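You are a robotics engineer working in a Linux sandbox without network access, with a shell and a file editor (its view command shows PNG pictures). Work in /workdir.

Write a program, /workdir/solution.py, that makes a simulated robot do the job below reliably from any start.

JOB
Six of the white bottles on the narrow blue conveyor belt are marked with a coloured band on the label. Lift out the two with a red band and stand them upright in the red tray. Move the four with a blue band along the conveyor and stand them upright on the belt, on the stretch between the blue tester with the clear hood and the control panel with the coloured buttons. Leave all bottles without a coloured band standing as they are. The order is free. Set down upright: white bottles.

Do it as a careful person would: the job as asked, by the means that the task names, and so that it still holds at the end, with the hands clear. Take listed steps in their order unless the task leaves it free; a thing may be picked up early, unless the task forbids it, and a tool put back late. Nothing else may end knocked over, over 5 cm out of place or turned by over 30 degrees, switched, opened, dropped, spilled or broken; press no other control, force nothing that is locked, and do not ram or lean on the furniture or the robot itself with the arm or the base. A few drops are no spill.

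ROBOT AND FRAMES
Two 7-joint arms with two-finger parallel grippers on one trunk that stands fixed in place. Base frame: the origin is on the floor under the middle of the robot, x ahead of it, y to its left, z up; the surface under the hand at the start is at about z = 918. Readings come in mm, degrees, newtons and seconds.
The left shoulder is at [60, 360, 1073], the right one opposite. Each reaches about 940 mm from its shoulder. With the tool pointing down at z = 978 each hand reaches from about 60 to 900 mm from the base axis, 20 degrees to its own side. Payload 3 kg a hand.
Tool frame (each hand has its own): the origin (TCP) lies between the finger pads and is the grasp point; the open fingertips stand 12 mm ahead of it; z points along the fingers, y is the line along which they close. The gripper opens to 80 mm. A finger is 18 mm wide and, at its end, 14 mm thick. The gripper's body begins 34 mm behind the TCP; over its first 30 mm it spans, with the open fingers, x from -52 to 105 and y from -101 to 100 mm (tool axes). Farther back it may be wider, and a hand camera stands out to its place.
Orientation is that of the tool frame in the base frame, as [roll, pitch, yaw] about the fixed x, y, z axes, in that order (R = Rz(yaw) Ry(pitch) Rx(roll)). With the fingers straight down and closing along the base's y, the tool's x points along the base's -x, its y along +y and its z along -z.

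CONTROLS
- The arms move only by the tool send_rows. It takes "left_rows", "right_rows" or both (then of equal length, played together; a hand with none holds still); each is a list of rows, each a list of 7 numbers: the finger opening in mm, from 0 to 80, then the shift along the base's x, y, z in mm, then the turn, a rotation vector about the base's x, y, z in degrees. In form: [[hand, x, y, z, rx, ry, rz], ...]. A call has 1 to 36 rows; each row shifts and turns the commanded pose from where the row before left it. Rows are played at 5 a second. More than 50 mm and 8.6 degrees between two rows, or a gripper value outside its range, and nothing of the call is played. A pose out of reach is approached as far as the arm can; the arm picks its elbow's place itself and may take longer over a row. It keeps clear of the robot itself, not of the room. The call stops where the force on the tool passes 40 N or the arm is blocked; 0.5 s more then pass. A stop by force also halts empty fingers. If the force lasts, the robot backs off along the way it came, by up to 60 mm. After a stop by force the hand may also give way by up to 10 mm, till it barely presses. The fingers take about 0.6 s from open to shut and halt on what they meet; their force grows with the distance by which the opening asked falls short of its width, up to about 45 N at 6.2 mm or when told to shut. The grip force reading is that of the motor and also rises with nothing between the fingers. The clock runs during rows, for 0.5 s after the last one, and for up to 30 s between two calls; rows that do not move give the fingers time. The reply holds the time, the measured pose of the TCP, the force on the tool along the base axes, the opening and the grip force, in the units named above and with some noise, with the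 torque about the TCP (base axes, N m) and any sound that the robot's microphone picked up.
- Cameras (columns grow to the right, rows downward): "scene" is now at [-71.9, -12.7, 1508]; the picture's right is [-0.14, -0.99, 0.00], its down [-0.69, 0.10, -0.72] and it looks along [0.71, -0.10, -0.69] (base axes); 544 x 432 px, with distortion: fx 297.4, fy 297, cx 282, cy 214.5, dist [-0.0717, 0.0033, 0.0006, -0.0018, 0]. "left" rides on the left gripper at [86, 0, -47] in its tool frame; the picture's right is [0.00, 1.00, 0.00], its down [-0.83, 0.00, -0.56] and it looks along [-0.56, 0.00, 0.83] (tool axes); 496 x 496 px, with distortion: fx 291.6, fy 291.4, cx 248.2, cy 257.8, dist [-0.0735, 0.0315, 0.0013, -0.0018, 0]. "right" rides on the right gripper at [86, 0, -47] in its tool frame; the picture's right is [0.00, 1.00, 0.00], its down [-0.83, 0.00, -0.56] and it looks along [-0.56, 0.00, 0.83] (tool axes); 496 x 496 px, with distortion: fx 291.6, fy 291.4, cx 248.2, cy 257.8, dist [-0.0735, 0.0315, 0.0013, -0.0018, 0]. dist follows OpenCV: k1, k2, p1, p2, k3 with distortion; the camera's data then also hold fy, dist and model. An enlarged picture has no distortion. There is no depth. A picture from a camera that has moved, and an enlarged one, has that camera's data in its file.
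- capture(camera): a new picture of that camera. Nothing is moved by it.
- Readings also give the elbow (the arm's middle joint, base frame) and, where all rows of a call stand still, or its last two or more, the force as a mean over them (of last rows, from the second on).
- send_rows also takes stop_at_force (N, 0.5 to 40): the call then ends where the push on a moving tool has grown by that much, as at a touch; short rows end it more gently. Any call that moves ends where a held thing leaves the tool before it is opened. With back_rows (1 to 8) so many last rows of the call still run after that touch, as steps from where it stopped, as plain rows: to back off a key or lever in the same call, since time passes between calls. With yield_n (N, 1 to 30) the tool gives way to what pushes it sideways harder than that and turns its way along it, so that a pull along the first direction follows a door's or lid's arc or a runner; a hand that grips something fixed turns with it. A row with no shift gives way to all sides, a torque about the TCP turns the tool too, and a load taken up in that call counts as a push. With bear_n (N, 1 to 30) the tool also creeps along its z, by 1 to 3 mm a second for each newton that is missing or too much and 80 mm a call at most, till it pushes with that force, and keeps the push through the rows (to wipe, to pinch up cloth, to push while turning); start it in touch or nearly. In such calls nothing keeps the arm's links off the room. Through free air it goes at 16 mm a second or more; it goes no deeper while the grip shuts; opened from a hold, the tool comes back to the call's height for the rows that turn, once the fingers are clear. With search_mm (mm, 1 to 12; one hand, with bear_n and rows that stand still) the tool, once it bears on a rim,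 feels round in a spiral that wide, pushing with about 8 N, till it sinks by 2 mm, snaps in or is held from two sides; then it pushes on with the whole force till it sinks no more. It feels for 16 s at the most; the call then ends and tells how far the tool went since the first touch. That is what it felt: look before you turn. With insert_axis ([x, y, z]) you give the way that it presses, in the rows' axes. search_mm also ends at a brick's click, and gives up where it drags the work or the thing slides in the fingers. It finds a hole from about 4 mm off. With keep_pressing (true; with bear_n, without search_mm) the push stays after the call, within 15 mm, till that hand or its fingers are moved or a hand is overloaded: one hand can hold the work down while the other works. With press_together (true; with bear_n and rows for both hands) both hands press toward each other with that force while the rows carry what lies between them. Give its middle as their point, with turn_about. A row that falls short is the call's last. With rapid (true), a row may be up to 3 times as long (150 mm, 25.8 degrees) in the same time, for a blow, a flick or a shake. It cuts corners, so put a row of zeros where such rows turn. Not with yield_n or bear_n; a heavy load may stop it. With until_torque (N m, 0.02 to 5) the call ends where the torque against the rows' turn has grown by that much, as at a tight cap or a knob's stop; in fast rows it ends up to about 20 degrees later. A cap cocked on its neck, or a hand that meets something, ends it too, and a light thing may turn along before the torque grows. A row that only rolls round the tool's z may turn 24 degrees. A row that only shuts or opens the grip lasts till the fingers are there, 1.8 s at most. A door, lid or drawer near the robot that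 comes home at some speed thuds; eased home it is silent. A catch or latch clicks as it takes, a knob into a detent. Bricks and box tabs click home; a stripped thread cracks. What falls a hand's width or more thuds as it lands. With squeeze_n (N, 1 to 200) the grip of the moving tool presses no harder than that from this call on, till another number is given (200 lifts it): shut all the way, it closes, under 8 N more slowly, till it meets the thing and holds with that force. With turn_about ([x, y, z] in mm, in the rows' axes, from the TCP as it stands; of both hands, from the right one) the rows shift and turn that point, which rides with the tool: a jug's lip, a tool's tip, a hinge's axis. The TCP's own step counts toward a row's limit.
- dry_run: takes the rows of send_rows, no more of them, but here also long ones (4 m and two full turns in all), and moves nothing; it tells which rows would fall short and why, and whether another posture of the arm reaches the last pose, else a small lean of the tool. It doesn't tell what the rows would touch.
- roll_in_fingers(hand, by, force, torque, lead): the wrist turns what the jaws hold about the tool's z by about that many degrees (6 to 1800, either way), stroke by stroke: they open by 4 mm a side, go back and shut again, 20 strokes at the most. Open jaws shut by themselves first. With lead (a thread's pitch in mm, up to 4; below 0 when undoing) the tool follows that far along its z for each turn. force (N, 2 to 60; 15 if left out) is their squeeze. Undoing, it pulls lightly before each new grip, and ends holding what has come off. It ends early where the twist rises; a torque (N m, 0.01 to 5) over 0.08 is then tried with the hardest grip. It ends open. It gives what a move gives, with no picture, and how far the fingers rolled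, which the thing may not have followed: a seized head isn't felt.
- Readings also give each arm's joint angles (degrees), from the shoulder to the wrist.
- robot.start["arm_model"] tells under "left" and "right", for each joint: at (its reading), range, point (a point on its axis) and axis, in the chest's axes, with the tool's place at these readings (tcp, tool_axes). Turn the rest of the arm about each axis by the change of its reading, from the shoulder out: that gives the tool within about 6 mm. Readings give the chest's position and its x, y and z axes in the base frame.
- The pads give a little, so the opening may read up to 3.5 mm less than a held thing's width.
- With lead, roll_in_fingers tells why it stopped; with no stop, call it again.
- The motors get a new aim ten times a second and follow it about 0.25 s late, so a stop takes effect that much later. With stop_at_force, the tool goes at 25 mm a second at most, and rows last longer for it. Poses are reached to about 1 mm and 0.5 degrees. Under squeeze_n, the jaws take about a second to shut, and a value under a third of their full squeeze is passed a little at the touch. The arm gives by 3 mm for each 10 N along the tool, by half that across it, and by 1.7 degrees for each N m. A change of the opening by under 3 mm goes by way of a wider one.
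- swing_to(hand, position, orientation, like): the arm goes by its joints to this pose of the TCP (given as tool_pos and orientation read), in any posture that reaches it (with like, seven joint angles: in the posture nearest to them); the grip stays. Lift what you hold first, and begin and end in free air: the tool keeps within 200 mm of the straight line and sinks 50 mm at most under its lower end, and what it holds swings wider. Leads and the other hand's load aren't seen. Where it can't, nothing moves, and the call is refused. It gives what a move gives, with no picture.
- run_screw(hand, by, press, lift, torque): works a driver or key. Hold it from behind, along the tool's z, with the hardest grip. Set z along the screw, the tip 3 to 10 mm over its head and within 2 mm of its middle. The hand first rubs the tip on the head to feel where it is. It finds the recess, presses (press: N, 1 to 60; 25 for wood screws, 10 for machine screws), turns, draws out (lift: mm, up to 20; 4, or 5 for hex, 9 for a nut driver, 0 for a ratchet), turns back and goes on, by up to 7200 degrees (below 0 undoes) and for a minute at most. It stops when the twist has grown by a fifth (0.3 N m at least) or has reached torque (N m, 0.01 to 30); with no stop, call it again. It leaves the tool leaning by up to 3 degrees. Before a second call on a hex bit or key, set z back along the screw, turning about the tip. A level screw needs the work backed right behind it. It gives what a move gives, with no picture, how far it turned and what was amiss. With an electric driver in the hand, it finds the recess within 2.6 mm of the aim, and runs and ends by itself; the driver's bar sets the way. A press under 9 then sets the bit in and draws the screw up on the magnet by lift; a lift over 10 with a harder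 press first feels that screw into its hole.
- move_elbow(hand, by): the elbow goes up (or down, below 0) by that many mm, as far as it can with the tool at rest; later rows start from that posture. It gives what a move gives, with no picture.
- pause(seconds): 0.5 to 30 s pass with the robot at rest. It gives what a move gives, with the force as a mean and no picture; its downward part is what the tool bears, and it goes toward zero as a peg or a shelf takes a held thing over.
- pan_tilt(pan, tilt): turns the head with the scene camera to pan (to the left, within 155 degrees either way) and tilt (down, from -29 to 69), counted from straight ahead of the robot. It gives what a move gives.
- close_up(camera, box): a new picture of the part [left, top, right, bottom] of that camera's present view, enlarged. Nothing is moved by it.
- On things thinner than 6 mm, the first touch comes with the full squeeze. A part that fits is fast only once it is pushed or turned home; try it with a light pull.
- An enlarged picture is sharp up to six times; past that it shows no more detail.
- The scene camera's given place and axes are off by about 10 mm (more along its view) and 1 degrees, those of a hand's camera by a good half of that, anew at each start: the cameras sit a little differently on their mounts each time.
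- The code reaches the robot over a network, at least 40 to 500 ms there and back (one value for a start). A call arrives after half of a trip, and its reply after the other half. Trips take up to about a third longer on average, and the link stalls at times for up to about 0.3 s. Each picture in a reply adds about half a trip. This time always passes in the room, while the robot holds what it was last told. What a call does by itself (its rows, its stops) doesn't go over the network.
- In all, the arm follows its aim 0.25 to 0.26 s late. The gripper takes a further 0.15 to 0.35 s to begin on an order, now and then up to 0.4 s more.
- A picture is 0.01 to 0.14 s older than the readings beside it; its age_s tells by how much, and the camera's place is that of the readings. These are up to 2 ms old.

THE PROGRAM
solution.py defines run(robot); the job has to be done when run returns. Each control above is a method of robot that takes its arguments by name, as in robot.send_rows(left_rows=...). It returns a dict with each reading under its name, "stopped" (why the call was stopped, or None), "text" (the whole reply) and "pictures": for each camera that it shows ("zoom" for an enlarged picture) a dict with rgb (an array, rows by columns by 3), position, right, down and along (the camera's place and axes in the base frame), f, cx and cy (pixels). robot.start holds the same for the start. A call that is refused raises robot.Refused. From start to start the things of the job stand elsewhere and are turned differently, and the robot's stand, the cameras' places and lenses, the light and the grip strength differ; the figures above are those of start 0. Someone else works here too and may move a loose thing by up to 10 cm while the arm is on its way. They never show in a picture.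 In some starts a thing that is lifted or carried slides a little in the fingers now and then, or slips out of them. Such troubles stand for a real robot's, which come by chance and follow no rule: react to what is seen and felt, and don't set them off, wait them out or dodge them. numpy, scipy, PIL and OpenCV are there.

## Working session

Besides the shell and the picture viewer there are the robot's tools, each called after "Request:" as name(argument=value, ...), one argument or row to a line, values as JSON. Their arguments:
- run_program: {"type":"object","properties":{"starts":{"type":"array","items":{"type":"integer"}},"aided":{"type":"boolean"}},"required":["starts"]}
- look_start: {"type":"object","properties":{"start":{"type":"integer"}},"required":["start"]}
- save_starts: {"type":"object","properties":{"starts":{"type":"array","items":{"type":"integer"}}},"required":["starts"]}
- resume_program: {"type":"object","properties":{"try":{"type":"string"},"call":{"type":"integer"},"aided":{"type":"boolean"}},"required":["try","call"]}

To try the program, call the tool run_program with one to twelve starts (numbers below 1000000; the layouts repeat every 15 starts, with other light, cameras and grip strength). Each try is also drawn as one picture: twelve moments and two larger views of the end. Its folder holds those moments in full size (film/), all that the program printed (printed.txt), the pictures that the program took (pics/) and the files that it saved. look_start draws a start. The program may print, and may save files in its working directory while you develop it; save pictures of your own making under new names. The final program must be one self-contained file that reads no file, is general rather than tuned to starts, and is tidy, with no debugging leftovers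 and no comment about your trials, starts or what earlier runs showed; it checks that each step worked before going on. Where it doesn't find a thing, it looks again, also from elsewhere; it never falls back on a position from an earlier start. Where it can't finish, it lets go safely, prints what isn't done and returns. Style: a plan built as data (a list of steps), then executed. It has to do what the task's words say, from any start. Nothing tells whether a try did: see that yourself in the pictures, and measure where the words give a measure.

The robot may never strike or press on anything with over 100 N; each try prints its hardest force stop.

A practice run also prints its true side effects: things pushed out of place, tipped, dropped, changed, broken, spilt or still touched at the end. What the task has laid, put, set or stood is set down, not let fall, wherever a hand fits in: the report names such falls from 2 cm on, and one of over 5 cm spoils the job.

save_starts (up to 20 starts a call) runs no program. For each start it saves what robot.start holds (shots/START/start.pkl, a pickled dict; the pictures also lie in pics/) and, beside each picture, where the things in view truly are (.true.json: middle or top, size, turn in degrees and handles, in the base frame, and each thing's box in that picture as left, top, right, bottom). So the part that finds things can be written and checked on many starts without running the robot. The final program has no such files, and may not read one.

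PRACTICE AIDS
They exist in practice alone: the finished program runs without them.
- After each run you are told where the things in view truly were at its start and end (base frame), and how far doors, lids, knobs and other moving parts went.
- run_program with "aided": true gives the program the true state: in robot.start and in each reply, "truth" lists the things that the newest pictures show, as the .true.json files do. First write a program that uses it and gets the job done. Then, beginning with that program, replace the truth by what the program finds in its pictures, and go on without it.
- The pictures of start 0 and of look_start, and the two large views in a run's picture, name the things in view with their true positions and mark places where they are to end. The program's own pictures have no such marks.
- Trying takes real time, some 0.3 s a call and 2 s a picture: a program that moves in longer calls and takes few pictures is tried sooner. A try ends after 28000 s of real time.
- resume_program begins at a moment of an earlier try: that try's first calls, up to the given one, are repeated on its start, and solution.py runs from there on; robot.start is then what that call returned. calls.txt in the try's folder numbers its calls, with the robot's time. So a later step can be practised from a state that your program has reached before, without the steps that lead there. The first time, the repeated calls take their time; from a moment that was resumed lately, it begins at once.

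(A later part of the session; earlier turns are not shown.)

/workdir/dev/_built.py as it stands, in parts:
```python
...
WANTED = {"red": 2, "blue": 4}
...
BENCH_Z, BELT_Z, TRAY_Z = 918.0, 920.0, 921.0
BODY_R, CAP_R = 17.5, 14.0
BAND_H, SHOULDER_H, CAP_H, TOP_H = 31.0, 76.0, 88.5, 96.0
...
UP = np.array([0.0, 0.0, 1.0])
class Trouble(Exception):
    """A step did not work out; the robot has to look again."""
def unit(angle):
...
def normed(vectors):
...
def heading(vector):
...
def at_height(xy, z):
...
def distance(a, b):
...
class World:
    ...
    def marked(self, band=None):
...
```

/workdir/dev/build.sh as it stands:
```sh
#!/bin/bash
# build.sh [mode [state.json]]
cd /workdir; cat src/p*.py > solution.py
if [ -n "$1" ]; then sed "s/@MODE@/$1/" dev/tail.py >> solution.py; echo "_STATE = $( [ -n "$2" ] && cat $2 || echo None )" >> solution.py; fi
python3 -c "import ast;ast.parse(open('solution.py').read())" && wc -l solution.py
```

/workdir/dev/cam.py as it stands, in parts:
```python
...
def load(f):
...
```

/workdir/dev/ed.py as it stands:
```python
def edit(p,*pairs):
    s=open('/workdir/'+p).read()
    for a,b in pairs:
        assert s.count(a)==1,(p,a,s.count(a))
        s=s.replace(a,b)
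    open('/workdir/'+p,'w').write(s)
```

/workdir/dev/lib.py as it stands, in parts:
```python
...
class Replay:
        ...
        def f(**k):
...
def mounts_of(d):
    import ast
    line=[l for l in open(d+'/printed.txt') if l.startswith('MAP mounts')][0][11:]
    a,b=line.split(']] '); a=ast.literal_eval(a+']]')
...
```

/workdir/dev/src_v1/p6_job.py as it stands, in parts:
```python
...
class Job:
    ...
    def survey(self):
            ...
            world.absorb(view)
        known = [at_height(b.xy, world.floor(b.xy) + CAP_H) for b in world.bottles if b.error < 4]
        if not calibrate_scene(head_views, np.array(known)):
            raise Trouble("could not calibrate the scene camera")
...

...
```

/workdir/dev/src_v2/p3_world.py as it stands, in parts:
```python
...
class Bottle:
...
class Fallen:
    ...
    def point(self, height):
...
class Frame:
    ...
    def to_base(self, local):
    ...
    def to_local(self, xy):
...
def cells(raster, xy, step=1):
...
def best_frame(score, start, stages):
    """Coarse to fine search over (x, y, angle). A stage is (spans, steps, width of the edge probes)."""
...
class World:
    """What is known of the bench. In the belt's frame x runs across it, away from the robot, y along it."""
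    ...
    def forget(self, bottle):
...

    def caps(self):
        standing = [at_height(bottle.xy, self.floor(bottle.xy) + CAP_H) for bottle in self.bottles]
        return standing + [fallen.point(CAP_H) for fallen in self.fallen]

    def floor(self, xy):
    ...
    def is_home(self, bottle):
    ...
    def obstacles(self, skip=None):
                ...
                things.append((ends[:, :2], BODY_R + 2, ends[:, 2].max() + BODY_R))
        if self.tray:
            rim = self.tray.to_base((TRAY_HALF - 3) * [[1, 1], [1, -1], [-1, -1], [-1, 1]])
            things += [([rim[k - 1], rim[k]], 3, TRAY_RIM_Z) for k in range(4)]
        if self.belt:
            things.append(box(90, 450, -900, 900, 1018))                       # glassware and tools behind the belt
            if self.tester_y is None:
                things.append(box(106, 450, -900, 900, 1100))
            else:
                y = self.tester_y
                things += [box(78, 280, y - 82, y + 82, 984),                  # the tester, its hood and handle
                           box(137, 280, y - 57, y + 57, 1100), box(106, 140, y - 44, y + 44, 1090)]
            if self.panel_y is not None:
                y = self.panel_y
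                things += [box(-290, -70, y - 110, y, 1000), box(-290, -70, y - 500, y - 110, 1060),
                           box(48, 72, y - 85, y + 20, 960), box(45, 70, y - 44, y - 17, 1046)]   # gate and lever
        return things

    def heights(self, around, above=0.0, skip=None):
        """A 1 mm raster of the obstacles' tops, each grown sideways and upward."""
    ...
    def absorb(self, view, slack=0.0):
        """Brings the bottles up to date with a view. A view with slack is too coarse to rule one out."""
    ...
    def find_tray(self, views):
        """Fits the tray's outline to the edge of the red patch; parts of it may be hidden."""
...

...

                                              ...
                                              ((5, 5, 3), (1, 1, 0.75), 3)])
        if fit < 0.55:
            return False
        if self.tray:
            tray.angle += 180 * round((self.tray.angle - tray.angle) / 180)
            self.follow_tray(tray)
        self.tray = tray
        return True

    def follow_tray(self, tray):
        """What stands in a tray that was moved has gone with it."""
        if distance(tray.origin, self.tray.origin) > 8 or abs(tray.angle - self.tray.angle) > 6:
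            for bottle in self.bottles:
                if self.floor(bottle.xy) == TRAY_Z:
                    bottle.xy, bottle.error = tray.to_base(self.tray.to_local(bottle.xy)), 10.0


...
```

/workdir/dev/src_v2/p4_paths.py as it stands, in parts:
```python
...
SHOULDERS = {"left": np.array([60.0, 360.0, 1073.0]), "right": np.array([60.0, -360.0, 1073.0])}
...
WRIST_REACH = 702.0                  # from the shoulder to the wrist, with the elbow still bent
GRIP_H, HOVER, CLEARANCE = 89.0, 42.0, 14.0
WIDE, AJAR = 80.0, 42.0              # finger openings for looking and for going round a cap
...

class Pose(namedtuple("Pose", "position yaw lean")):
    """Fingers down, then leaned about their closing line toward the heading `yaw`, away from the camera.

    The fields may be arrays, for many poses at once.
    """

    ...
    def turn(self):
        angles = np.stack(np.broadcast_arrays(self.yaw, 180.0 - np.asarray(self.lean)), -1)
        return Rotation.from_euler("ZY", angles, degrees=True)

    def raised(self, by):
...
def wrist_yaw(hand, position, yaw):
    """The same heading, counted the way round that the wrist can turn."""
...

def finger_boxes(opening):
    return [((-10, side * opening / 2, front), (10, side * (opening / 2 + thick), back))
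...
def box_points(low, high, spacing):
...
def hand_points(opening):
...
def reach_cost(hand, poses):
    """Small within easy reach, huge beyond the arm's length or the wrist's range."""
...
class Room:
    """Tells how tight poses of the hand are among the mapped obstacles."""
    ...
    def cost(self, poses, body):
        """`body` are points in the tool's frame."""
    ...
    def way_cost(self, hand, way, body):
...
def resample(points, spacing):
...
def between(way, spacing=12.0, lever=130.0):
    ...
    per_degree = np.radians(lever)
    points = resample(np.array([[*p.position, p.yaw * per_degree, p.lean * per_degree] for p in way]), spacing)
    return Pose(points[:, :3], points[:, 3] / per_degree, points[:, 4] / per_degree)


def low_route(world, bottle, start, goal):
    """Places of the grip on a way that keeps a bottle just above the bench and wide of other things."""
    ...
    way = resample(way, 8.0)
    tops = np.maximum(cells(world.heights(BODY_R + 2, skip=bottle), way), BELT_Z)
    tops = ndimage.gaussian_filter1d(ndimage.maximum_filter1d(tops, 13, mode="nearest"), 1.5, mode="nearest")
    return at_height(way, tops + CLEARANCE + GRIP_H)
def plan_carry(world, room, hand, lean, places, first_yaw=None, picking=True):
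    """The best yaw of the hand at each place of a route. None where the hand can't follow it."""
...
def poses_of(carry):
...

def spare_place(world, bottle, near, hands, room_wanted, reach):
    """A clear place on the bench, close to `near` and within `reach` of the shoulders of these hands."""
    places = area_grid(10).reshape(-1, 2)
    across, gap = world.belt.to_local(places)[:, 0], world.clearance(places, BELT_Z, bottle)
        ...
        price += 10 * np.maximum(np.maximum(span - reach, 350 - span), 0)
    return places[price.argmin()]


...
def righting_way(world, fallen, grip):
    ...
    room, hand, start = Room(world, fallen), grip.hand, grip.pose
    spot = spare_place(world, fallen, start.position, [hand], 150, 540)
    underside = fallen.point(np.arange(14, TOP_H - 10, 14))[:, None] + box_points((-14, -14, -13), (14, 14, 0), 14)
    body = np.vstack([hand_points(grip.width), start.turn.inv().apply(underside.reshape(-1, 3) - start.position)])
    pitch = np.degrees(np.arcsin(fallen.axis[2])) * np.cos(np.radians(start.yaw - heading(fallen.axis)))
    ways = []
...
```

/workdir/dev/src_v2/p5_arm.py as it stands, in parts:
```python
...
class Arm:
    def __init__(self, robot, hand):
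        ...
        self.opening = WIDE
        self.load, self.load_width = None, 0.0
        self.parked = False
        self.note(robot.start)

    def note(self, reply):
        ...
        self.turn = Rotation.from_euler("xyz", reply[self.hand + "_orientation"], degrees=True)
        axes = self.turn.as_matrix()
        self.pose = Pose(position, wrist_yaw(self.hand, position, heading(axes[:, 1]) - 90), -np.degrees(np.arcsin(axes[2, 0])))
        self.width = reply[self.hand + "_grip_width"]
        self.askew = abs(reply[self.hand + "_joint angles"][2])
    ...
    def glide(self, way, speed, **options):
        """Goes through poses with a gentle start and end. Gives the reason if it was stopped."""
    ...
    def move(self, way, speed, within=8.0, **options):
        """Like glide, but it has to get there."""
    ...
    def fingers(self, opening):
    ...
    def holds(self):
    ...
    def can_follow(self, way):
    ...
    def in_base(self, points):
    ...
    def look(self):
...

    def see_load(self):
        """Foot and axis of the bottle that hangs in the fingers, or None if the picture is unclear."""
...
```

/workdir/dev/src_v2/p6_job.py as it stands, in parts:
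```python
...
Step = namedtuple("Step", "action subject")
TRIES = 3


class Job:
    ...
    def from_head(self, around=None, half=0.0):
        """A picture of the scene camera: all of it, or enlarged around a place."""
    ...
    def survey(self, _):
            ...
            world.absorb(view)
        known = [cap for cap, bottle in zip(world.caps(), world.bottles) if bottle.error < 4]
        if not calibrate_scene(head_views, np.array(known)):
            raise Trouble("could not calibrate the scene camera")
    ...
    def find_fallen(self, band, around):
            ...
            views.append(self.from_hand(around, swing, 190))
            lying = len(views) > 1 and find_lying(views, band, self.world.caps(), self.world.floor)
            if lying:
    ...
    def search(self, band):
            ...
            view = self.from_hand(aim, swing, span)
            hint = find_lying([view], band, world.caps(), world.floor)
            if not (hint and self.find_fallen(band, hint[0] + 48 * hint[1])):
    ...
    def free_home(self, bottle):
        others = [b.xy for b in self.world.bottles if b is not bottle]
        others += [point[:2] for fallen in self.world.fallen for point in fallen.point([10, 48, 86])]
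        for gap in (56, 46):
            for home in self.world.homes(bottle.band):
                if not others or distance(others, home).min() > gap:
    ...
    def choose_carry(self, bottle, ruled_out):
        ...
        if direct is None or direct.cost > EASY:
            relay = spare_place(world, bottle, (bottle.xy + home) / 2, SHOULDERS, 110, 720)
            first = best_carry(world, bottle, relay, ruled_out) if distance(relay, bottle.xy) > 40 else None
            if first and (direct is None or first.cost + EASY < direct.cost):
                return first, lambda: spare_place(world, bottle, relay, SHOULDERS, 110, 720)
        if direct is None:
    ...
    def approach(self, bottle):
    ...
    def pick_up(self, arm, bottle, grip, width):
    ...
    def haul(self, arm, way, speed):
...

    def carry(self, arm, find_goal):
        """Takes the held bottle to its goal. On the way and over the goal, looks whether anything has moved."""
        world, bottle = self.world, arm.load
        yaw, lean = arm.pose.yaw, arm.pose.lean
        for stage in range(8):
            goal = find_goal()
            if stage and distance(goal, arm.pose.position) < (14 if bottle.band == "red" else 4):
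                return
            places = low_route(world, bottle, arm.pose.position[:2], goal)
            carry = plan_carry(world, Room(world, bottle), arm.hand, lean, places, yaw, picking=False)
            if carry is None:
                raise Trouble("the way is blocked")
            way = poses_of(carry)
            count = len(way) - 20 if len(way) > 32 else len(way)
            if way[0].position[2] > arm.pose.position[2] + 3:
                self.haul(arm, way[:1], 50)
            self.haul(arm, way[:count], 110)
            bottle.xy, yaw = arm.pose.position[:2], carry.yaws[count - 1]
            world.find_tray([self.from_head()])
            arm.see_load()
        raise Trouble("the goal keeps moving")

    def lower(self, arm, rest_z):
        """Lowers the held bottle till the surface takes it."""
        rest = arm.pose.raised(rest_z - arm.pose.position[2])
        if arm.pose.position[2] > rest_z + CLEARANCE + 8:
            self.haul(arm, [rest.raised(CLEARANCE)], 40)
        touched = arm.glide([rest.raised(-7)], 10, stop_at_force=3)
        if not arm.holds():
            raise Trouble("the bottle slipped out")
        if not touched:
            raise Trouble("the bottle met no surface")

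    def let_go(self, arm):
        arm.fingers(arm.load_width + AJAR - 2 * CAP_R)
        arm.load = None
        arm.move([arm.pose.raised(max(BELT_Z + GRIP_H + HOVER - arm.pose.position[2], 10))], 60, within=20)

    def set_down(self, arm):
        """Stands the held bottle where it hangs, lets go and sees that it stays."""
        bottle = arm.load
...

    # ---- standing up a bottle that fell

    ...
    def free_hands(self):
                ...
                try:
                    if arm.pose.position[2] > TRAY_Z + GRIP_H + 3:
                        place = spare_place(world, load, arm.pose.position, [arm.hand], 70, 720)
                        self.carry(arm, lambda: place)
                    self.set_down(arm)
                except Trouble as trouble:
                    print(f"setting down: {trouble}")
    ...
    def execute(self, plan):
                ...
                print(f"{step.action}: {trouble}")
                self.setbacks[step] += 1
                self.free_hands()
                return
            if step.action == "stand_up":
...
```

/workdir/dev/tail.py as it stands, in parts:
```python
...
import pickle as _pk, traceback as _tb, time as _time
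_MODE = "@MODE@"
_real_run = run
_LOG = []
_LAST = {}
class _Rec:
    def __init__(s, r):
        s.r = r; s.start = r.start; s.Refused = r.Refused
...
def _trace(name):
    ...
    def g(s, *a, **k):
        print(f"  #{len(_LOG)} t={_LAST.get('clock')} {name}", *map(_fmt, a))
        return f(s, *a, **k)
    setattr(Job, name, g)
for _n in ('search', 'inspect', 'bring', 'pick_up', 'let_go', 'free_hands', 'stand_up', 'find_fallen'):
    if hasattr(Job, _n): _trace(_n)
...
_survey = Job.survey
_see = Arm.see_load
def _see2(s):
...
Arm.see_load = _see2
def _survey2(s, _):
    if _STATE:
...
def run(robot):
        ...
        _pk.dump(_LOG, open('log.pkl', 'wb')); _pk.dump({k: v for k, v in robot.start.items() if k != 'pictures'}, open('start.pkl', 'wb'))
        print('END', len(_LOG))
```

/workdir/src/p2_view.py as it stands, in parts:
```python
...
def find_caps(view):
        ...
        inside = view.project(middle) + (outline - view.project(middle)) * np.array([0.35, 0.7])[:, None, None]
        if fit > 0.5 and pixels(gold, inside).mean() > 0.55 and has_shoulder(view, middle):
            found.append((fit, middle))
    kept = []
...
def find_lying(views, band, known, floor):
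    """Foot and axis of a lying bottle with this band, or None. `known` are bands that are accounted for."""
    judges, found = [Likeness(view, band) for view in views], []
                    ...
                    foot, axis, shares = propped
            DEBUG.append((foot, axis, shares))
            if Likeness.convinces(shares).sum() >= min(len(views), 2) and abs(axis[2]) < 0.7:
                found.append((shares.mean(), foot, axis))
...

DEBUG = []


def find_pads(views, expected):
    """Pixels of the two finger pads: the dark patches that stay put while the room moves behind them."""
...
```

View /workdir/dev/a.png

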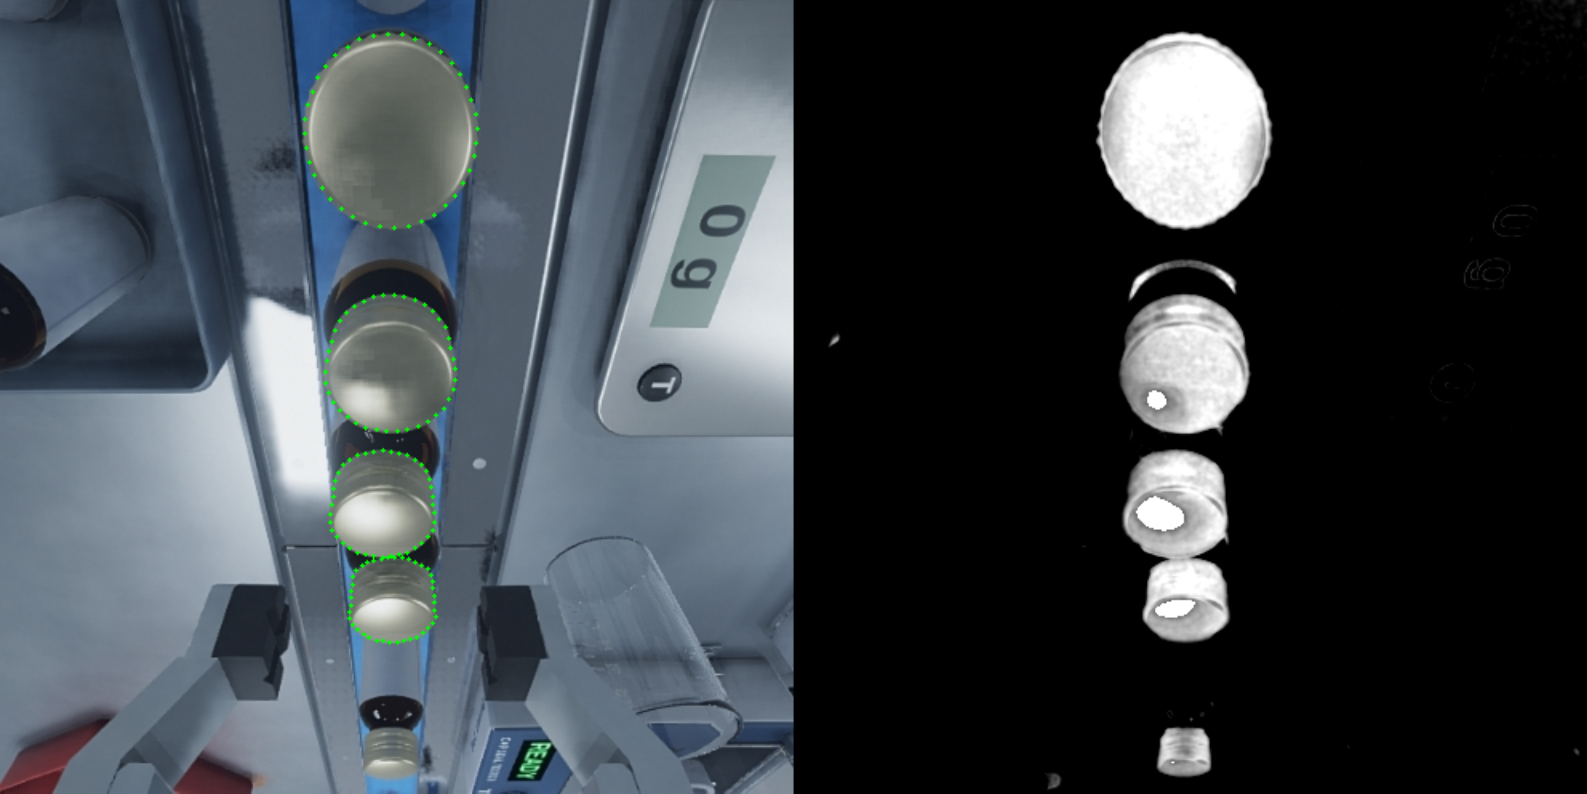

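```bash
cd /workdir && python3 - <<'E'
import sys; sys.path.insert(0,'dev')
from ed import edit
edit('src/p2_view.py',
('''        if fit > 0.5 and pixels(gold, inside).mean() > 0.55 and has_shoulder(view, middle):
''','''        beyond_doubt = fit > 0.8 and view.scale(middle) > 1.5
        if fit > 0.5 and pixels(gold, inside).mean() > 0.55 and (beyond_doubt or has_shoulder(view, middle)):
'''),
("            DEBUG.append((foot, axis, shares))\n",""),("DEBUG = []\n\n\n",""),
("`known` are bands that are accounted for.","`known` are places of other bottles."))
edit('src/p3_world.py',
('''    def caps(self):
        standing = [at_height(bottle.xy, self.floor(bottle.xy) + CAP_H) for bottle in self.bottles]
        return standing + [fallen.point(CAP_H) for fallen in self.fallen]
''','''    def taken(self, skip=None):
        """The places that bottles take up."""
        standing = [bottle.xy for bottle in self.bottles if bottle is not skip]
        return standing + [point[:2] for fallen in self.fallen for point in fallen.point([10, BAND_H, 58, 86])]
'''),
('''        if fit < 0.55:
            return False
        if self.tray:
            tray.angle += 180 * round((self.tray.angle - tray.angle) / 180)
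            self.follow_tray(tray)
        self.tray = tray
        return True

    def follow_tray(self, tray):
        """What stands in a tray that was moved has gone with it."""
        if distance(tray.origin, self.tray.origin) > 8 or abs(tray.angle - self.tray.angle) > 6:
            for bottle in self.bottles:
                if self.floor(bottle.xy) == TRAY_Z:
                    bottle.xy, bottle.error = tray.to_base(self.tray.to_local(bottle.xy)), 10.0
''','''        if self.tray:
            _, as_before = best_frame(score, (*self.tray.origin, self.tray.angle), [((4, 4, 2), (2, 2, 1), 3)])
            if fit > max(as_before + 0.12, 0.4):
                self.move_tray(tray)
        elif fit > 0.55:
            self.tray = tray
        return fit > 0.55

    def move_tray(self, tray):
        """What stands in a tray that was moved has gone with it."""
        tray.angle += 180 * round((self.tray.angle - tray.angle) / 180)
        for bottle in self.bottles:
            if self.floor(bottle.xy) == TRAY_Z:
                bottle.xy, bottle.error = tray.to_base(self.tray.to_local(bottle.xy)), 10.0
        self.tray = tray
'''))
edit('src/p4_paths.py',
("89.0, 42.0, 14.0","89.0, 42.0, 12.0"),
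('''class Pose(namedtuple("Pose", "position yaw lean")):
    """Fingers down, then leaned about their closing line toward the heading `yaw`, away from the camera.

    The fields may be arrays, for many poses at once.''','''class Pose(namedtuple("Pose", "position yaw lean roll", defaults=[0.0])):
    """Fingers down, then leaned about their closing line toward the heading `yaw`, away from the camera.

    `roll` tips the closing line itself. The fields may be arrays, for many poses at once.'''),
('''        angles = np.stack(np.broadcast_arrays(self.yaw, 180.0 - np.asarray(self.lean)), -1)
        return Rotation.from_euler("ZY", angles, degrees=True)
''','''        angles = np.stack(np.broadcast_arrays(self.yaw, 180.0 - np.asarray(self.lean), self.roll), -1)
        return Rotation.from_euler("ZYX", angles, degrees=True)
'''),
('''def finger_boxes(opening):''','''def pose_of(hand, position, turn):
    axes = -turn.as_matrix()
    lean, roll = np.degrees([np.arcsin(axes[2, 0]), np.arctan2(axes[2, 1], axes[2, 2])])
    return Pose(position, wrist_yaw(hand, position, heading(axes[:, 0])), lean, roll)


def finger_boxes(opening):'''),
('''    points = resample(np.array([[*p.position, p.yaw * per_degree, p.lean * per_degree] for p in way]), spacing)
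    return Pose(points[:, :3], points[:, 3] / per_degree, points[:, 4] / per_degree)
''','''    points = resample(np.array([[*pose.position, *np.multiply(pose[1:], per_degree)] for pose in way]), spacing)
    return Pose(points[:, :3], *points[:, 3:].T / per_degree)
'''),
('''    tops = np.maximum(cells(world.heights(BODY_R + 2, skip=bottle), way), BELT_Z)
''','''    tops = np.maximum(cells(world.heights(BODY_R + 2, skip=bottle), way), [world.floor(place) for place in way])
'''),
('''def spare_place(world, bottle, near, hands, room_wanted, reach):
    """A clear place on the bench, close to `near` and within `reach` of the shoulders of these hands."""
''','''def spare_places(world, bottle, near, hands, room_wanted, reach):
    """Clear places on the bench within `reach` of the shoulders of these hands; roomy ones close to `near` first."""
'''),
('''    return places[price.argmin()]
''','''    return places[price.argsort()[:300]]


def body_points(pose, width, foot, axis):
    """Points of a hand and the bottle in it, in the tool's frame."""
    side = normed(np.cross(axis, pose.turn.apply(UP) + [0.3, 0.2, 0]))
    ring = BODY_R * unit(np.arange(0, 360, 45)) @ [side, np.cross(axis, side)]
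    points = foot + np.linspace(0, SHOULDER_H, 6)[:, None, None] * axis + ring
    return np.vstack([hand_points(width), pose.turn.inv().apply(points.reshape(-1, 3) - pose.position)])


def standing_ways(world, hand, start, bottle, foot, axis, goal):
    """Ways that bring a held bottle, however it hangs, upright over its goal or a nearer place; the best first."""
    room, body = Room(world, bottle), body_points(start, 2 * CAP_R, foot, axis)
    spots = spare_places(world, bottle, foot, [hand], 80, 720)[::3]
    price = distance(spots, foot) / 20 + np.arange(len(spots)) / 25
    if goal is not None:
        spots, price = np.vstack([goal, spots]), np.r_[distance(goal, foot) / 20 - 4, price]
    feet = at_height(spots, [world.floor(spot) for spot in spots])
    righting = Rotation.align_vectors([UP], [axis])[0]
    upright, ways = pose_of(hand, start.position, righting * start.turn), []
    for twist in range(-90, 91, 30):
        grip = (Rotation.from_euler("z", twist, degrees=True) * righting).apply(start.position - foot)
        ends = upright._replace(position=feet + grip, yaw=upright.yaw + twist)
        costs = price + abs(twist) / 30 + room.cost(ends, hand_points(AJAR)) + 3 * reach_cost(hand, ends.raised(HOVER))
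        for k in {0, costs.argmin()}:
            end = ends._replace(position=ends.position[k]).raised(CLEARANCE)
            for lift in (0, 38, 100):
                z = max(end.position[2] + lift, start.position[2] + CLEARANCE / 2)
                lifted, above = (pose.raised(z - pose.position[2]) for pose in (start, end))
                for middle in (lifted._replace(position=above.position), above._replace(position=lifted.position)):
                    way = [lifted, middle, above, end]
                    ways.append((costs[k] + lift / 5 + room.way_cost(hand, way, body) / 3, way, spots[k]))
    return [(way, spot) for cost, way, spot in sorted(ways, key=lambda option: option[0]) if cost < 500]
'''),
("spot = spare_place(world, fallen, start.position, [hand], 150, 540)","spot = spare_places(world, fallen, start.position, [hand], 150, 540)[0]"),
('''    underside = fallen.point(np.arange(14, TOP_H - 10, 14))[:, None] + box_points((-14, -14, -13), (14, 14, 0), 14)
    body = np.vstack([hand_points(grip.width), start.turn.inv().apply(underside.reshape(-1, 3) - start.position)])
''','''    body = body_points(start, grip.width, fallen.foot, fallen.axis)
'''))
s=open('src/p5_arm.py').read()
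a=s.index('    def see_load(self):')
s=s[:a]+'''    def hanging(self):
        """Foot and axis of the held bottle."""
        return self.in_base(self.hang[0]), self.turn.apply(self.hang[1])

    def note_hang(self, foot, axis):
        self.hang = self.turn.inv().apply([foot - self.pose.position, axis])

    def load_has_slid(self):
        """Looks at the bottle that hangs by its cap and notes how it hangs now, if that has changed."""
        foot, axis, shares = find_hanging(self.look(), self.load.band, self.pose.position, self.pose.yaw)
        slid = shares.mean() > 0.6 and np.linalg.norm(foot - self.hanging()[0]) > 8
        if slid:
            self.note_hang(foot, axis)
        return slid


'''
open('src/p5_arm.py','w').write(s)
edit('src/p5_arm.py',
('''        self.load, self.load_width = None, 0.0
''','''        self.load, self.load_width = None, 0.0
        self.hang = None             # the load's foot and axis in the tool's frame
'''),
('''        axes = self.turn.as_matrix()
        self.pose = Pose(position, wrist_yaw(self.hand, position, heading(axes[:, 1]) - 90), -np.degrees(np.arcsin(axes[2, 0])))
''','''        self.pose = pose_of(self.hand, position, self.turn)
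'''))
s=open('src/p6_job.py').read()
a=s.index('    def carry(self'); b=s.index('    # ---- standing up a bottle that fell')
s=s[:a]+'''    def carry(self, arm, find_goal):
        """Takes the held bottle toward its goal in short legs, with a look after each. Ends early if it slides."""
        world, bottle = self.world, arm.load
        yaw, lean = arm.pose.yaw, arm.pose.lean
        for leg in range(25):
            goal = find_goal()
            if leg and distance(goal, arm.pose.position) < 5:
                return goal
            places = low_route(world, bottle, arm.pose.position[:2], goal)
            carry = plan_carry(world, Room(world, bottle), arm.hand, lean, places, yaw, picking=False)
            if carry is None:
                raise Trouble("the way is blocked")
            way = poses_of(carry)
            legs_left = int(np.ceil(len(way) / LEG))
            count = len(way) // legs_left
            if way[0].position[2] > arm.pose.position[2] + 3:
                self.haul(arm, way[:1], 50)
            self.haul(arm, way[:count], 60)
            bottle.xy, yaw = arm.pose.position[:2], carry.yaws[count - 1]
            if arm.load_has_slid():
                return goal
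            world.find_tray([self.from_head()])
            if legs_left == 2:
                world.absorb(self.from_head(goal, 200), slack=6)
        raise Trouble("the goal keeps moving")

    def lower(self, arm, by):
        """Lowers the held bottle till a surface takes it. Tells whether that was about as far down as expected."""
        rest = arm.pose.raised(-by)
        touched = by > CLEARANCE + 8 and arm.glide([rest.raised(CLEARANCE)], 25, stop_at_force=3)
        touched = touched or arm.glide([rest.raised(-11)], 10, stop_at_force=3)
        if not arm.holds():
            raise Trouble("the bottle slipped out")
        if not touched:
            raise Trouble("the bottle met no surface")
        return arm.pose.position[2] < rest.position[2] + 6

    def let_go(self, arm):
        arm.fingers(arm.load_width + AJAR - 2 * CAP_R)
        arm.load = None
        arm.move([arm.pose.raised(max(BELT_Z + GRIP_H + HOVER - arm.pose.position[2], 10))], 60, within=20)

    def hold_upright(self, arm, goal):
        """Turns and shifts the hand till its bottle hangs upright over the goal or a nearer place. Gives that place."""
        for way, spot in standing_ways(self.world, arm.hand, arm.pose, arm.load, *arm.hanging(), goal)[:30:3]:
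            if arm.can_follow(way):
                self.haul(arm, way[:1], 30)
                self.haul(arm, way[1:], 45)
                arm.load_has_slid()
                return spot
        raise Trouble("no room to stand the bottle up")

    def set_down(self, arm, goal):
        """Stands the held bottle at its goal or, if it has slid on the way, nearby. Lets go and sees that it stays."""
        world, bottle = self.world, arm.load
        for _ in range(5):
            foot, axis = arm.hanging()
            if goal is None or distance(foot, goal) > 8 or distance(axis, UP) > 0.1:
                goal = self.hold_upright(arm, goal)
            elif self.lower(arm, foot[2] - world.floor(foot)):
                break
            elif not arm.load_has_slid():
                goal = None
        else:
            raise Trouble("found no footing for the bottle")
        bottle.xy, bottle.error = arm.hanging()[0][:2], 10.0
        self.let_go(arm)
        world.absorb(arm.look())
        if bottle.seen != world.looks:
            world.forget(bottle)
            raise Trouble("the bottle does not stand where it was set")

    def bring(self, bottle):
        """Moves a bottle to its home, if need be by way of places where it is gripped anew."""
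        for _ in range(8):
            if bottle not in self.world.bottles or self.world.is_home(bottle):
                return
            self.last_place = bottle.xy
            arm, grip, find_goal = self.approach(bottle)
            self.pick_up(arm, bottle, grip, 2 * CAP_R)
            arm.note_hang(at_height(arm.pose.position, self.world.floor(bottle.xy)), UP)
            self.set_down(arm, self.carry(arm, find_goal))
        raise Trouble("the bottle does not get home")

'''+s[b:]
open('src/p6_job.py','w').write(s)
edit('src/p6_job.py',
("TRIES = 3\n","TRIES = 3\nLEG = 18         # poses of a carry between two looks\n"),
('''        known = [cap for cap, bottle in zip(world.caps(), world.bottles) if bottle.error < 4]
''','''        known = [at_height(b.xy, world.floor(b.xy) + CAP_H) for b in world.bottles if b.error < 4]
'''),
("find_lying(views, band, self.world.caps(), self.world.floor)","find_lying(views, band, self.world.taken(), self.world.floor)"),
("find_lying([view], band, world.caps(), world.floor)","find_lying([view], band, world.taken(), world.floor)"),
('''        others = [b.xy for b in self.world.bottles if b is not bottle]
        others += [point[:2] for fallen in self.world.fallen for point in fallen.point([10, 48, 86])]
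        for gap in (56, 46):
''','''        others = self.world.taken(bottle)
        for gap in (56, 46, 40):
'''),
("relay = spare_place(world, bottle, (bottle.xy + home) / 2, SHOULDERS, 110, 720)","relay = spare_places(world, bottle, (bottle.xy + home) / 2, SHOULDERS, 110, 720)[0]"),
("lambda: spare_place(world, bottle, relay, SHOULDERS, 110, 720)","lambda: spare_places(world, bottle, relay, SHOULDERS, 110, 720)[0]"),
('''        self.haul(arm, way[:1], 50)
        self.haul(arm, way[1:], 90)
        self.lower(arm, way[-1].position[2] - CLEARANCE)
        self.let_go(arm)
        world.forget(fallen)
''','''        arm.note_hang(fallen.foot, fallen.axis)
        self.haul(arm, way[:1], 50)
        self.haul(arm, way[1:], 70)
        world.forget(fallen)
        if grip.raises:
            arm.load = Bottle(arm.hanging()[0][:2])
            arm.load.votes[fallen.band] = 1.0
            world.bottles.append(arm.load)
            arm.load_has_slid()
            self.set_down(arm, arm.load.xy)
        else:
            self.lower(arm, CLEARANCE)
            self.let_go(arm)
'''),
('''                    if arm.pose.position[2] > TRAY_Z + GRIP_H + 3:
                        place = spare_place(world, load, arm.pose.position, [arm.hand], 70, 720)
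                        self.carry(arm, lambda: place)
                    self.set_down(arm)
''','''                    arm.load_has_slid()
                    self.set_down(arm, None)
'''),
('''                self.setbacks[step] += 1
                self.free_hands()
''','''                for search in (Step("search", band) for band in WANTED if step.action != "search"):
                    self.setbacks[search] = min(self.setbacks[search], TRIES - 1)
                self.setbacks[step] += 1
                self.free_hands()
'''))
t=open('dev/tail.py').read()
a=t.index('_see = Arm.see_load'); b=t.index('def _survey2')
t=t[:a]+'''_fh = find_hanging
def find_hanging(view, band, grip, yaw):
    foot, axis, sh = r = _fh(view, band, grip, yaw)
    F = at_height(unit(np.array([yaw, yaw + 90])), 0.0); c = foot + CAP_H * axis - grip
    d = np.r_[-c[2], F @ c, np.degrees(np.arcsin(F @ axis))]
    if np.abs(d).max() > 5.5 or sh.mean() < 0.68: print(f"      #{len(_LOG)} HANG slide/off/tilt {d.round(1).tolist()} shares {sh.round(2).tolist()} at {grip.round().tolist()}")
    return r
_mt = World.move_tray
def _mt2(s, t):
    print(f"      #{len(_LOG)} TRAY MOVED", s.tray, t); _mt(s, t)
World.move_tray = _mt2
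'''+t[b:]
t=t.replace("'stand_up', 'find_fallen')","'stand_up', 'find_fallen', 'hold_upright')")
t=t.replace('''        return f(s, *a, **k)
    setattr''','''        try: return f(s, *a, **k)
        except (Trouble, SystemExit): raise
        except Exception:
            print('CRASH', _tb.format_exc()); raise
    setattr''')
open('dev/tail.py','w').write(t)
E
dev/build.sh full; cat dev/t5.py | head -30
```

```text
1659 solution.py
# planner on true layouts
import sys,time; sys.path.insert(0,'dev')
from lib import *; S=build()
def world_of(i):
    T=truth(i); w=S.World(); w.belt=S.Frame(np.array([T['X0'],0.]),0.); w.tester_y=T['Y0']+250; w.panel_y=T['Y0']-190
    w.tray=S.Frame(np.array(T['tray'][:2]),T['tray'][2])
    for x,y,b in T['B']:
        if y<760:
            o=S.Bottle(np.array([x,y]),1.); o.votes[b or 'plain']=1; w.bottles.append(o)
    return T,w
if __name__=='__main__':
  for i in map(int,sys.argv[1:]):
    T,w=world_of(i); j=S.Job.__new__(S.Job); j.world=w; j.setbacks={}
    print('layout',i,T['X0'],T['Y0'],T['tray'])
    for st in j.make_plan():
        if st.action!='bring': continue
        b=st.subject
        for k in range(3):
            if w.is_home(b): break
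            t=time.time()
            try: c,g=j.choose_carry(b,set())
            except S.Trouble as e: print('   ',b.band,b.xy,'TROUBLE',e); break
            print(f"    {b.band:5s}{b.xy} {c.hand:5s} cost={c.cost:.1f} lean={c.lean} yaw={c.yaws[0]}->{c.yaws[-1]} to={c.places[-1].round()} zmax={c.places[:,2].max():.0f} n={len(c.places)} {time.time()-t:.1f}s")
            b.xy=c.places[-1,:2]
```

```bash
cd /workdir && python3 - <<'E'
import sys; sys.path.insert(0,'dev')
from ed import edit
edit('src/p4_paths.py',("ring = BODY_R * unit","ring = (BODY_R - 4.5) * unit"),
('"""Points of a hand and the bottle in it, in the tool\'s frame."""','"""Points of a hand and of the core of the bottle in it, in the tool\'s frame."""'))
E
cat > dev/t16.py <<'E'
import sys,time; sys.path.insert(0,'dev')
from t5 import *
T,w=world_of(52); b=w.marked('blue')[1]; w.marked('blue')[0].xy=np.array([770.,-336])
for hand,pos,yaw,lean,tilt,goal in [('right',[769.5,-261.8,1023],-38,0,[24,0],[770,-263.]),('right',[769.5,-261.8,1023],-38,0,[-24,8],[770,-263.]),('right',[724,-116,1023],-38,0,[0,0],[770,-263.]),('left',[680,200,1021],-80,8,[-20,-10],[670,-10.]),('left',[540,-50,1054],-80,0,[5,0],[538,-148.])]:
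    p=S.Pose(np.array(pos,float),yaw,lean); F=S.at_height(S.unit(np.array([yaw,yaw+90])),0.)
    ax=S.normed(S.UP+np.tan(np.radians(tilt))@F); foot=p.position-[0,0,14]-88.5*ax
    t=time.time(); ways=S.standing_ways(w,hand,p,b,foot,ax,np.array(goal)); print(hand,pos,tilt,len(ways),'%.1fs'%(time.time()-t))
    for way,spot in ways[:7:3]:
        e=way[-1]; hang=p.turn.inv().apply([foot-p.position,ax])
        print('   ',spot,[(q.position.round().tolist(),round(q.yaw),round(q.lean),round(q.roll)) for q in way],e.position+e.turn.apply(hang[0]),e.turn.apply(hang[1]))
E
python3 dev/t16.py; dev/build.sh full
```

```text
right [769.5, -261.8, 1023] [24, 0] 30 0.2s
    [ 770. -263.] [([770.0, -262.0, 1033.0], -38, 0, 0), ([766.0, -259.0, 1033.0], -38, 0, 0), ([766.0, -259.0, 1033.0], -38, 24, 0), ([766.0, -259.0, 1033.0], -38, 24, 0)] [ 770. -263.  932.] [-0.  0.  1.]
    [ 770. -263.] [([770.0, -262.0, 1033.0], -38, 0, 0), ([770.0, -262.0, 1033.0], -68, 24, 0), ([768.0, -258.0, 1033.0], -68, 24, 0), ([768.0, -258.0, 1033.0], -68, 24, 0)] [ 770. -263.  932.] [-0.  0.  1.]
    [ 770. -263.] [([770.0, -262.0, 1033.0], -38, 0, 0), ([765.0, -265.0, 1033.0], -38, 0, 0), ([765.0, -265.0, 1033.0], 22, 24, 0), ([765.0, -265.0, 1033.0], 22, 24, 0)] [ 770. -263.  932.] [-0. -0.  1.]
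right [769.5, -261.8, 1023] [-24, 8] 36 0.1s
    [ 770. -263.] [([770.0, -262.0, 1033.0], -38, 0, 0), ([770.0, -262.0, 1033.0], -66, -24, -8), ([770.0, -269.0, 1033.0], -66, -24, -8), ([770.0, -269.0, 1033.0], -66, -24, -8)] [ 770. -263.  932.] [ 0. -0.  1.]
    [ 770. -263.] [([770.0, -262.0, 1033.0], -38, 0, 0), ([767.0, -268.0, 1033.0], -38, 0, 0), ([767.0, -268.0, 1033.0], -96, -24, -8), ([767.0, -268.0, 1033.0], -96, -24, -8)] [ 770. -263.  932.] [-0.  0.  1.]
    [ 770. -263.] [([770.0, -262.0, 1071.0], -38, 0, 0), ([770.0, -269.0, 1071.0], -38, 0, 0), ([770.0, -269.0, 1071.0], -66, -24, -8), ([770.0, -269.0, 1033.0], -66, -24, -8)] [ 770. -263.  932.] [ 0. -0.  1.]
right [724, -116, 1023] [0, 0] 66 0.2s
    [670. -90.] [([724.0, -116.0, 1032.0], -38, 0, 0), ([670.0, -90.0, 1032.0], -38, 0, 0), ([670.0, -90.0, 1032.0], -38, 0, 0), ([670.0, -90.0, 1032.0], -38, 0, 0)] [670. -90. 930.] [ 0. -0.  1.]
    [ 770. -263.] [([724.0, -116.0, 1034.0], -38, 0, 0), ([724.0, -116.0, 1034.0], -38, 0, 0), ([770.0, -263.0, 1034.0], -38, 0, 0), ([770.0, -263.0, 1034.0], -38, 0, 0)] [ 770. -263.  932.] [ 0. -0.  1.]
    [670. -90.] [([724.0, -116.0, 1032.0], -38, 0, 0), ([670.0, -90.0, 1032.0], -38, 0, 0), ([670.0, -90.0, 1032.0], -8, 0, 0), ([670.0, -90.0, 1032.0], -8, 0, 0)] [670. -90. 930.] [ 0. -0.  1.]
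left [680, 200, 1021] [-20, -10] 58 0.2s
    [670. 190.] [([680.0, 200.0, 1031.0], -80, 8, 0), ([673.0, 186.0, 1031.0], -80, 8, 0), ([673.0, 186.0, 1031.0], -80, -12, 10), ([673.0, 186.0, 1031.0], -80, -12, 10)] [670. 190. 930.] [ 0. -0.  1.]
    [670. 190.] [([680.0, 200.0, 1031.0], -80, 8, 0), ([680.0, 200.0, 1031.0], -110, -12, 10), ([671.0, 185.0, 1031.0], -110, -12, 10), ([671.0, 185.0, 1031.0], -110, -12, 10)] [670. 190. 930.] [ 0. -0.  1.]
    [670. 190.] [([680.0, 200.0, 1031.0], -80, 8, 0), ([675.0, 191.0, 1031.0], -80, 8, 0), ([675.0, 191.0, 1031.0], -20, -12, 10), ([675.0, 191.0, 1031.0], -20, -12, 10)] [670. 190. 930.] [0. 0. 1.]
left [540, -50, 1054] [5, 0] 42 0.1s
    [ 538. -148.] [([540.0, -50.0, 1073.0], -80, 0, 0), ([538.0, -147.0, 1073.0], -80, 0, 0), ([538.0, -147.0, 1073.0], -80, 5, 0), ([538.0, -147.0, 1035.0], -80, 5, 0)] [ 538. -148.  933.] [ 0. -0.  1.]
    [ 538. -148.] [([540.0, -50.0, 1073.0], -80, 0, 0), ([540.0, -50.0, 1073.0], -110, 5, 0), ([538.0, -147.0, 1073.0], -110, 5, 0), ([538.0, -147.0, 1035.0], -110, 5, 0)] [ 538. -148.  933.] [-0. -0.  1.]
    [ 538. -148.] [([540.0, -50.0, 1060.0], -80, 0, 0), ([538.0, -147.0, 1060.0], -80, 0, 0), ([538.0, -147.0, 1060.0], -110, 5, 0), ([538.0, -147.0, 1035.0], -110, 5, 0)] [ 538. -148.  933.] [-0. -0.  1.]
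1659 solution.py
```

```bash
cd /workdir && sed -i 's|start.position\[2\] + CLEARANCE / 2)|start.position[2] + CLEARANCE)|' src/p4_paths.py && python3 - <<'E'
t=open('/workdir/dev/tail.py').read()
# keep the tool's reply short: the whole log goes to a file, only events are printed
t=t.replace('_MODE = "@MODE@"','''_MODE = "@MODE@"
_print = print
_FULL = []
def print(*a):
    line = ' '.join(map(str, a)); _FULL.append(line)
    if not any(k in line for k in (' pick_up ', ' let_go ', ' bring ', 'MAP', ' inspect ', 'free_hands')): _print(line[:210])''')
t=t.replace("        print('END', len(_LOG))","        print('END', len(_LOG)); open('full.txt', 'w').write('\\n'.join(_FULL) + '\\n')")
open('/workdir/dev/tail.py','w').write(t)
l=open('/workdir/dev/lib.py').read()
l=l.replace("open(d+'/printed.txt') if l.startswith('MAP mounts')","open(d+('/full.txt' if glob.glob(d+'/full.txt') else '/printed.txt')) if l.startswith('MAP mounts')")
open('/workdir/dev/lib.py','w').write(l)
E
dev/build.sh full
```

```text
1664 solution.py
```

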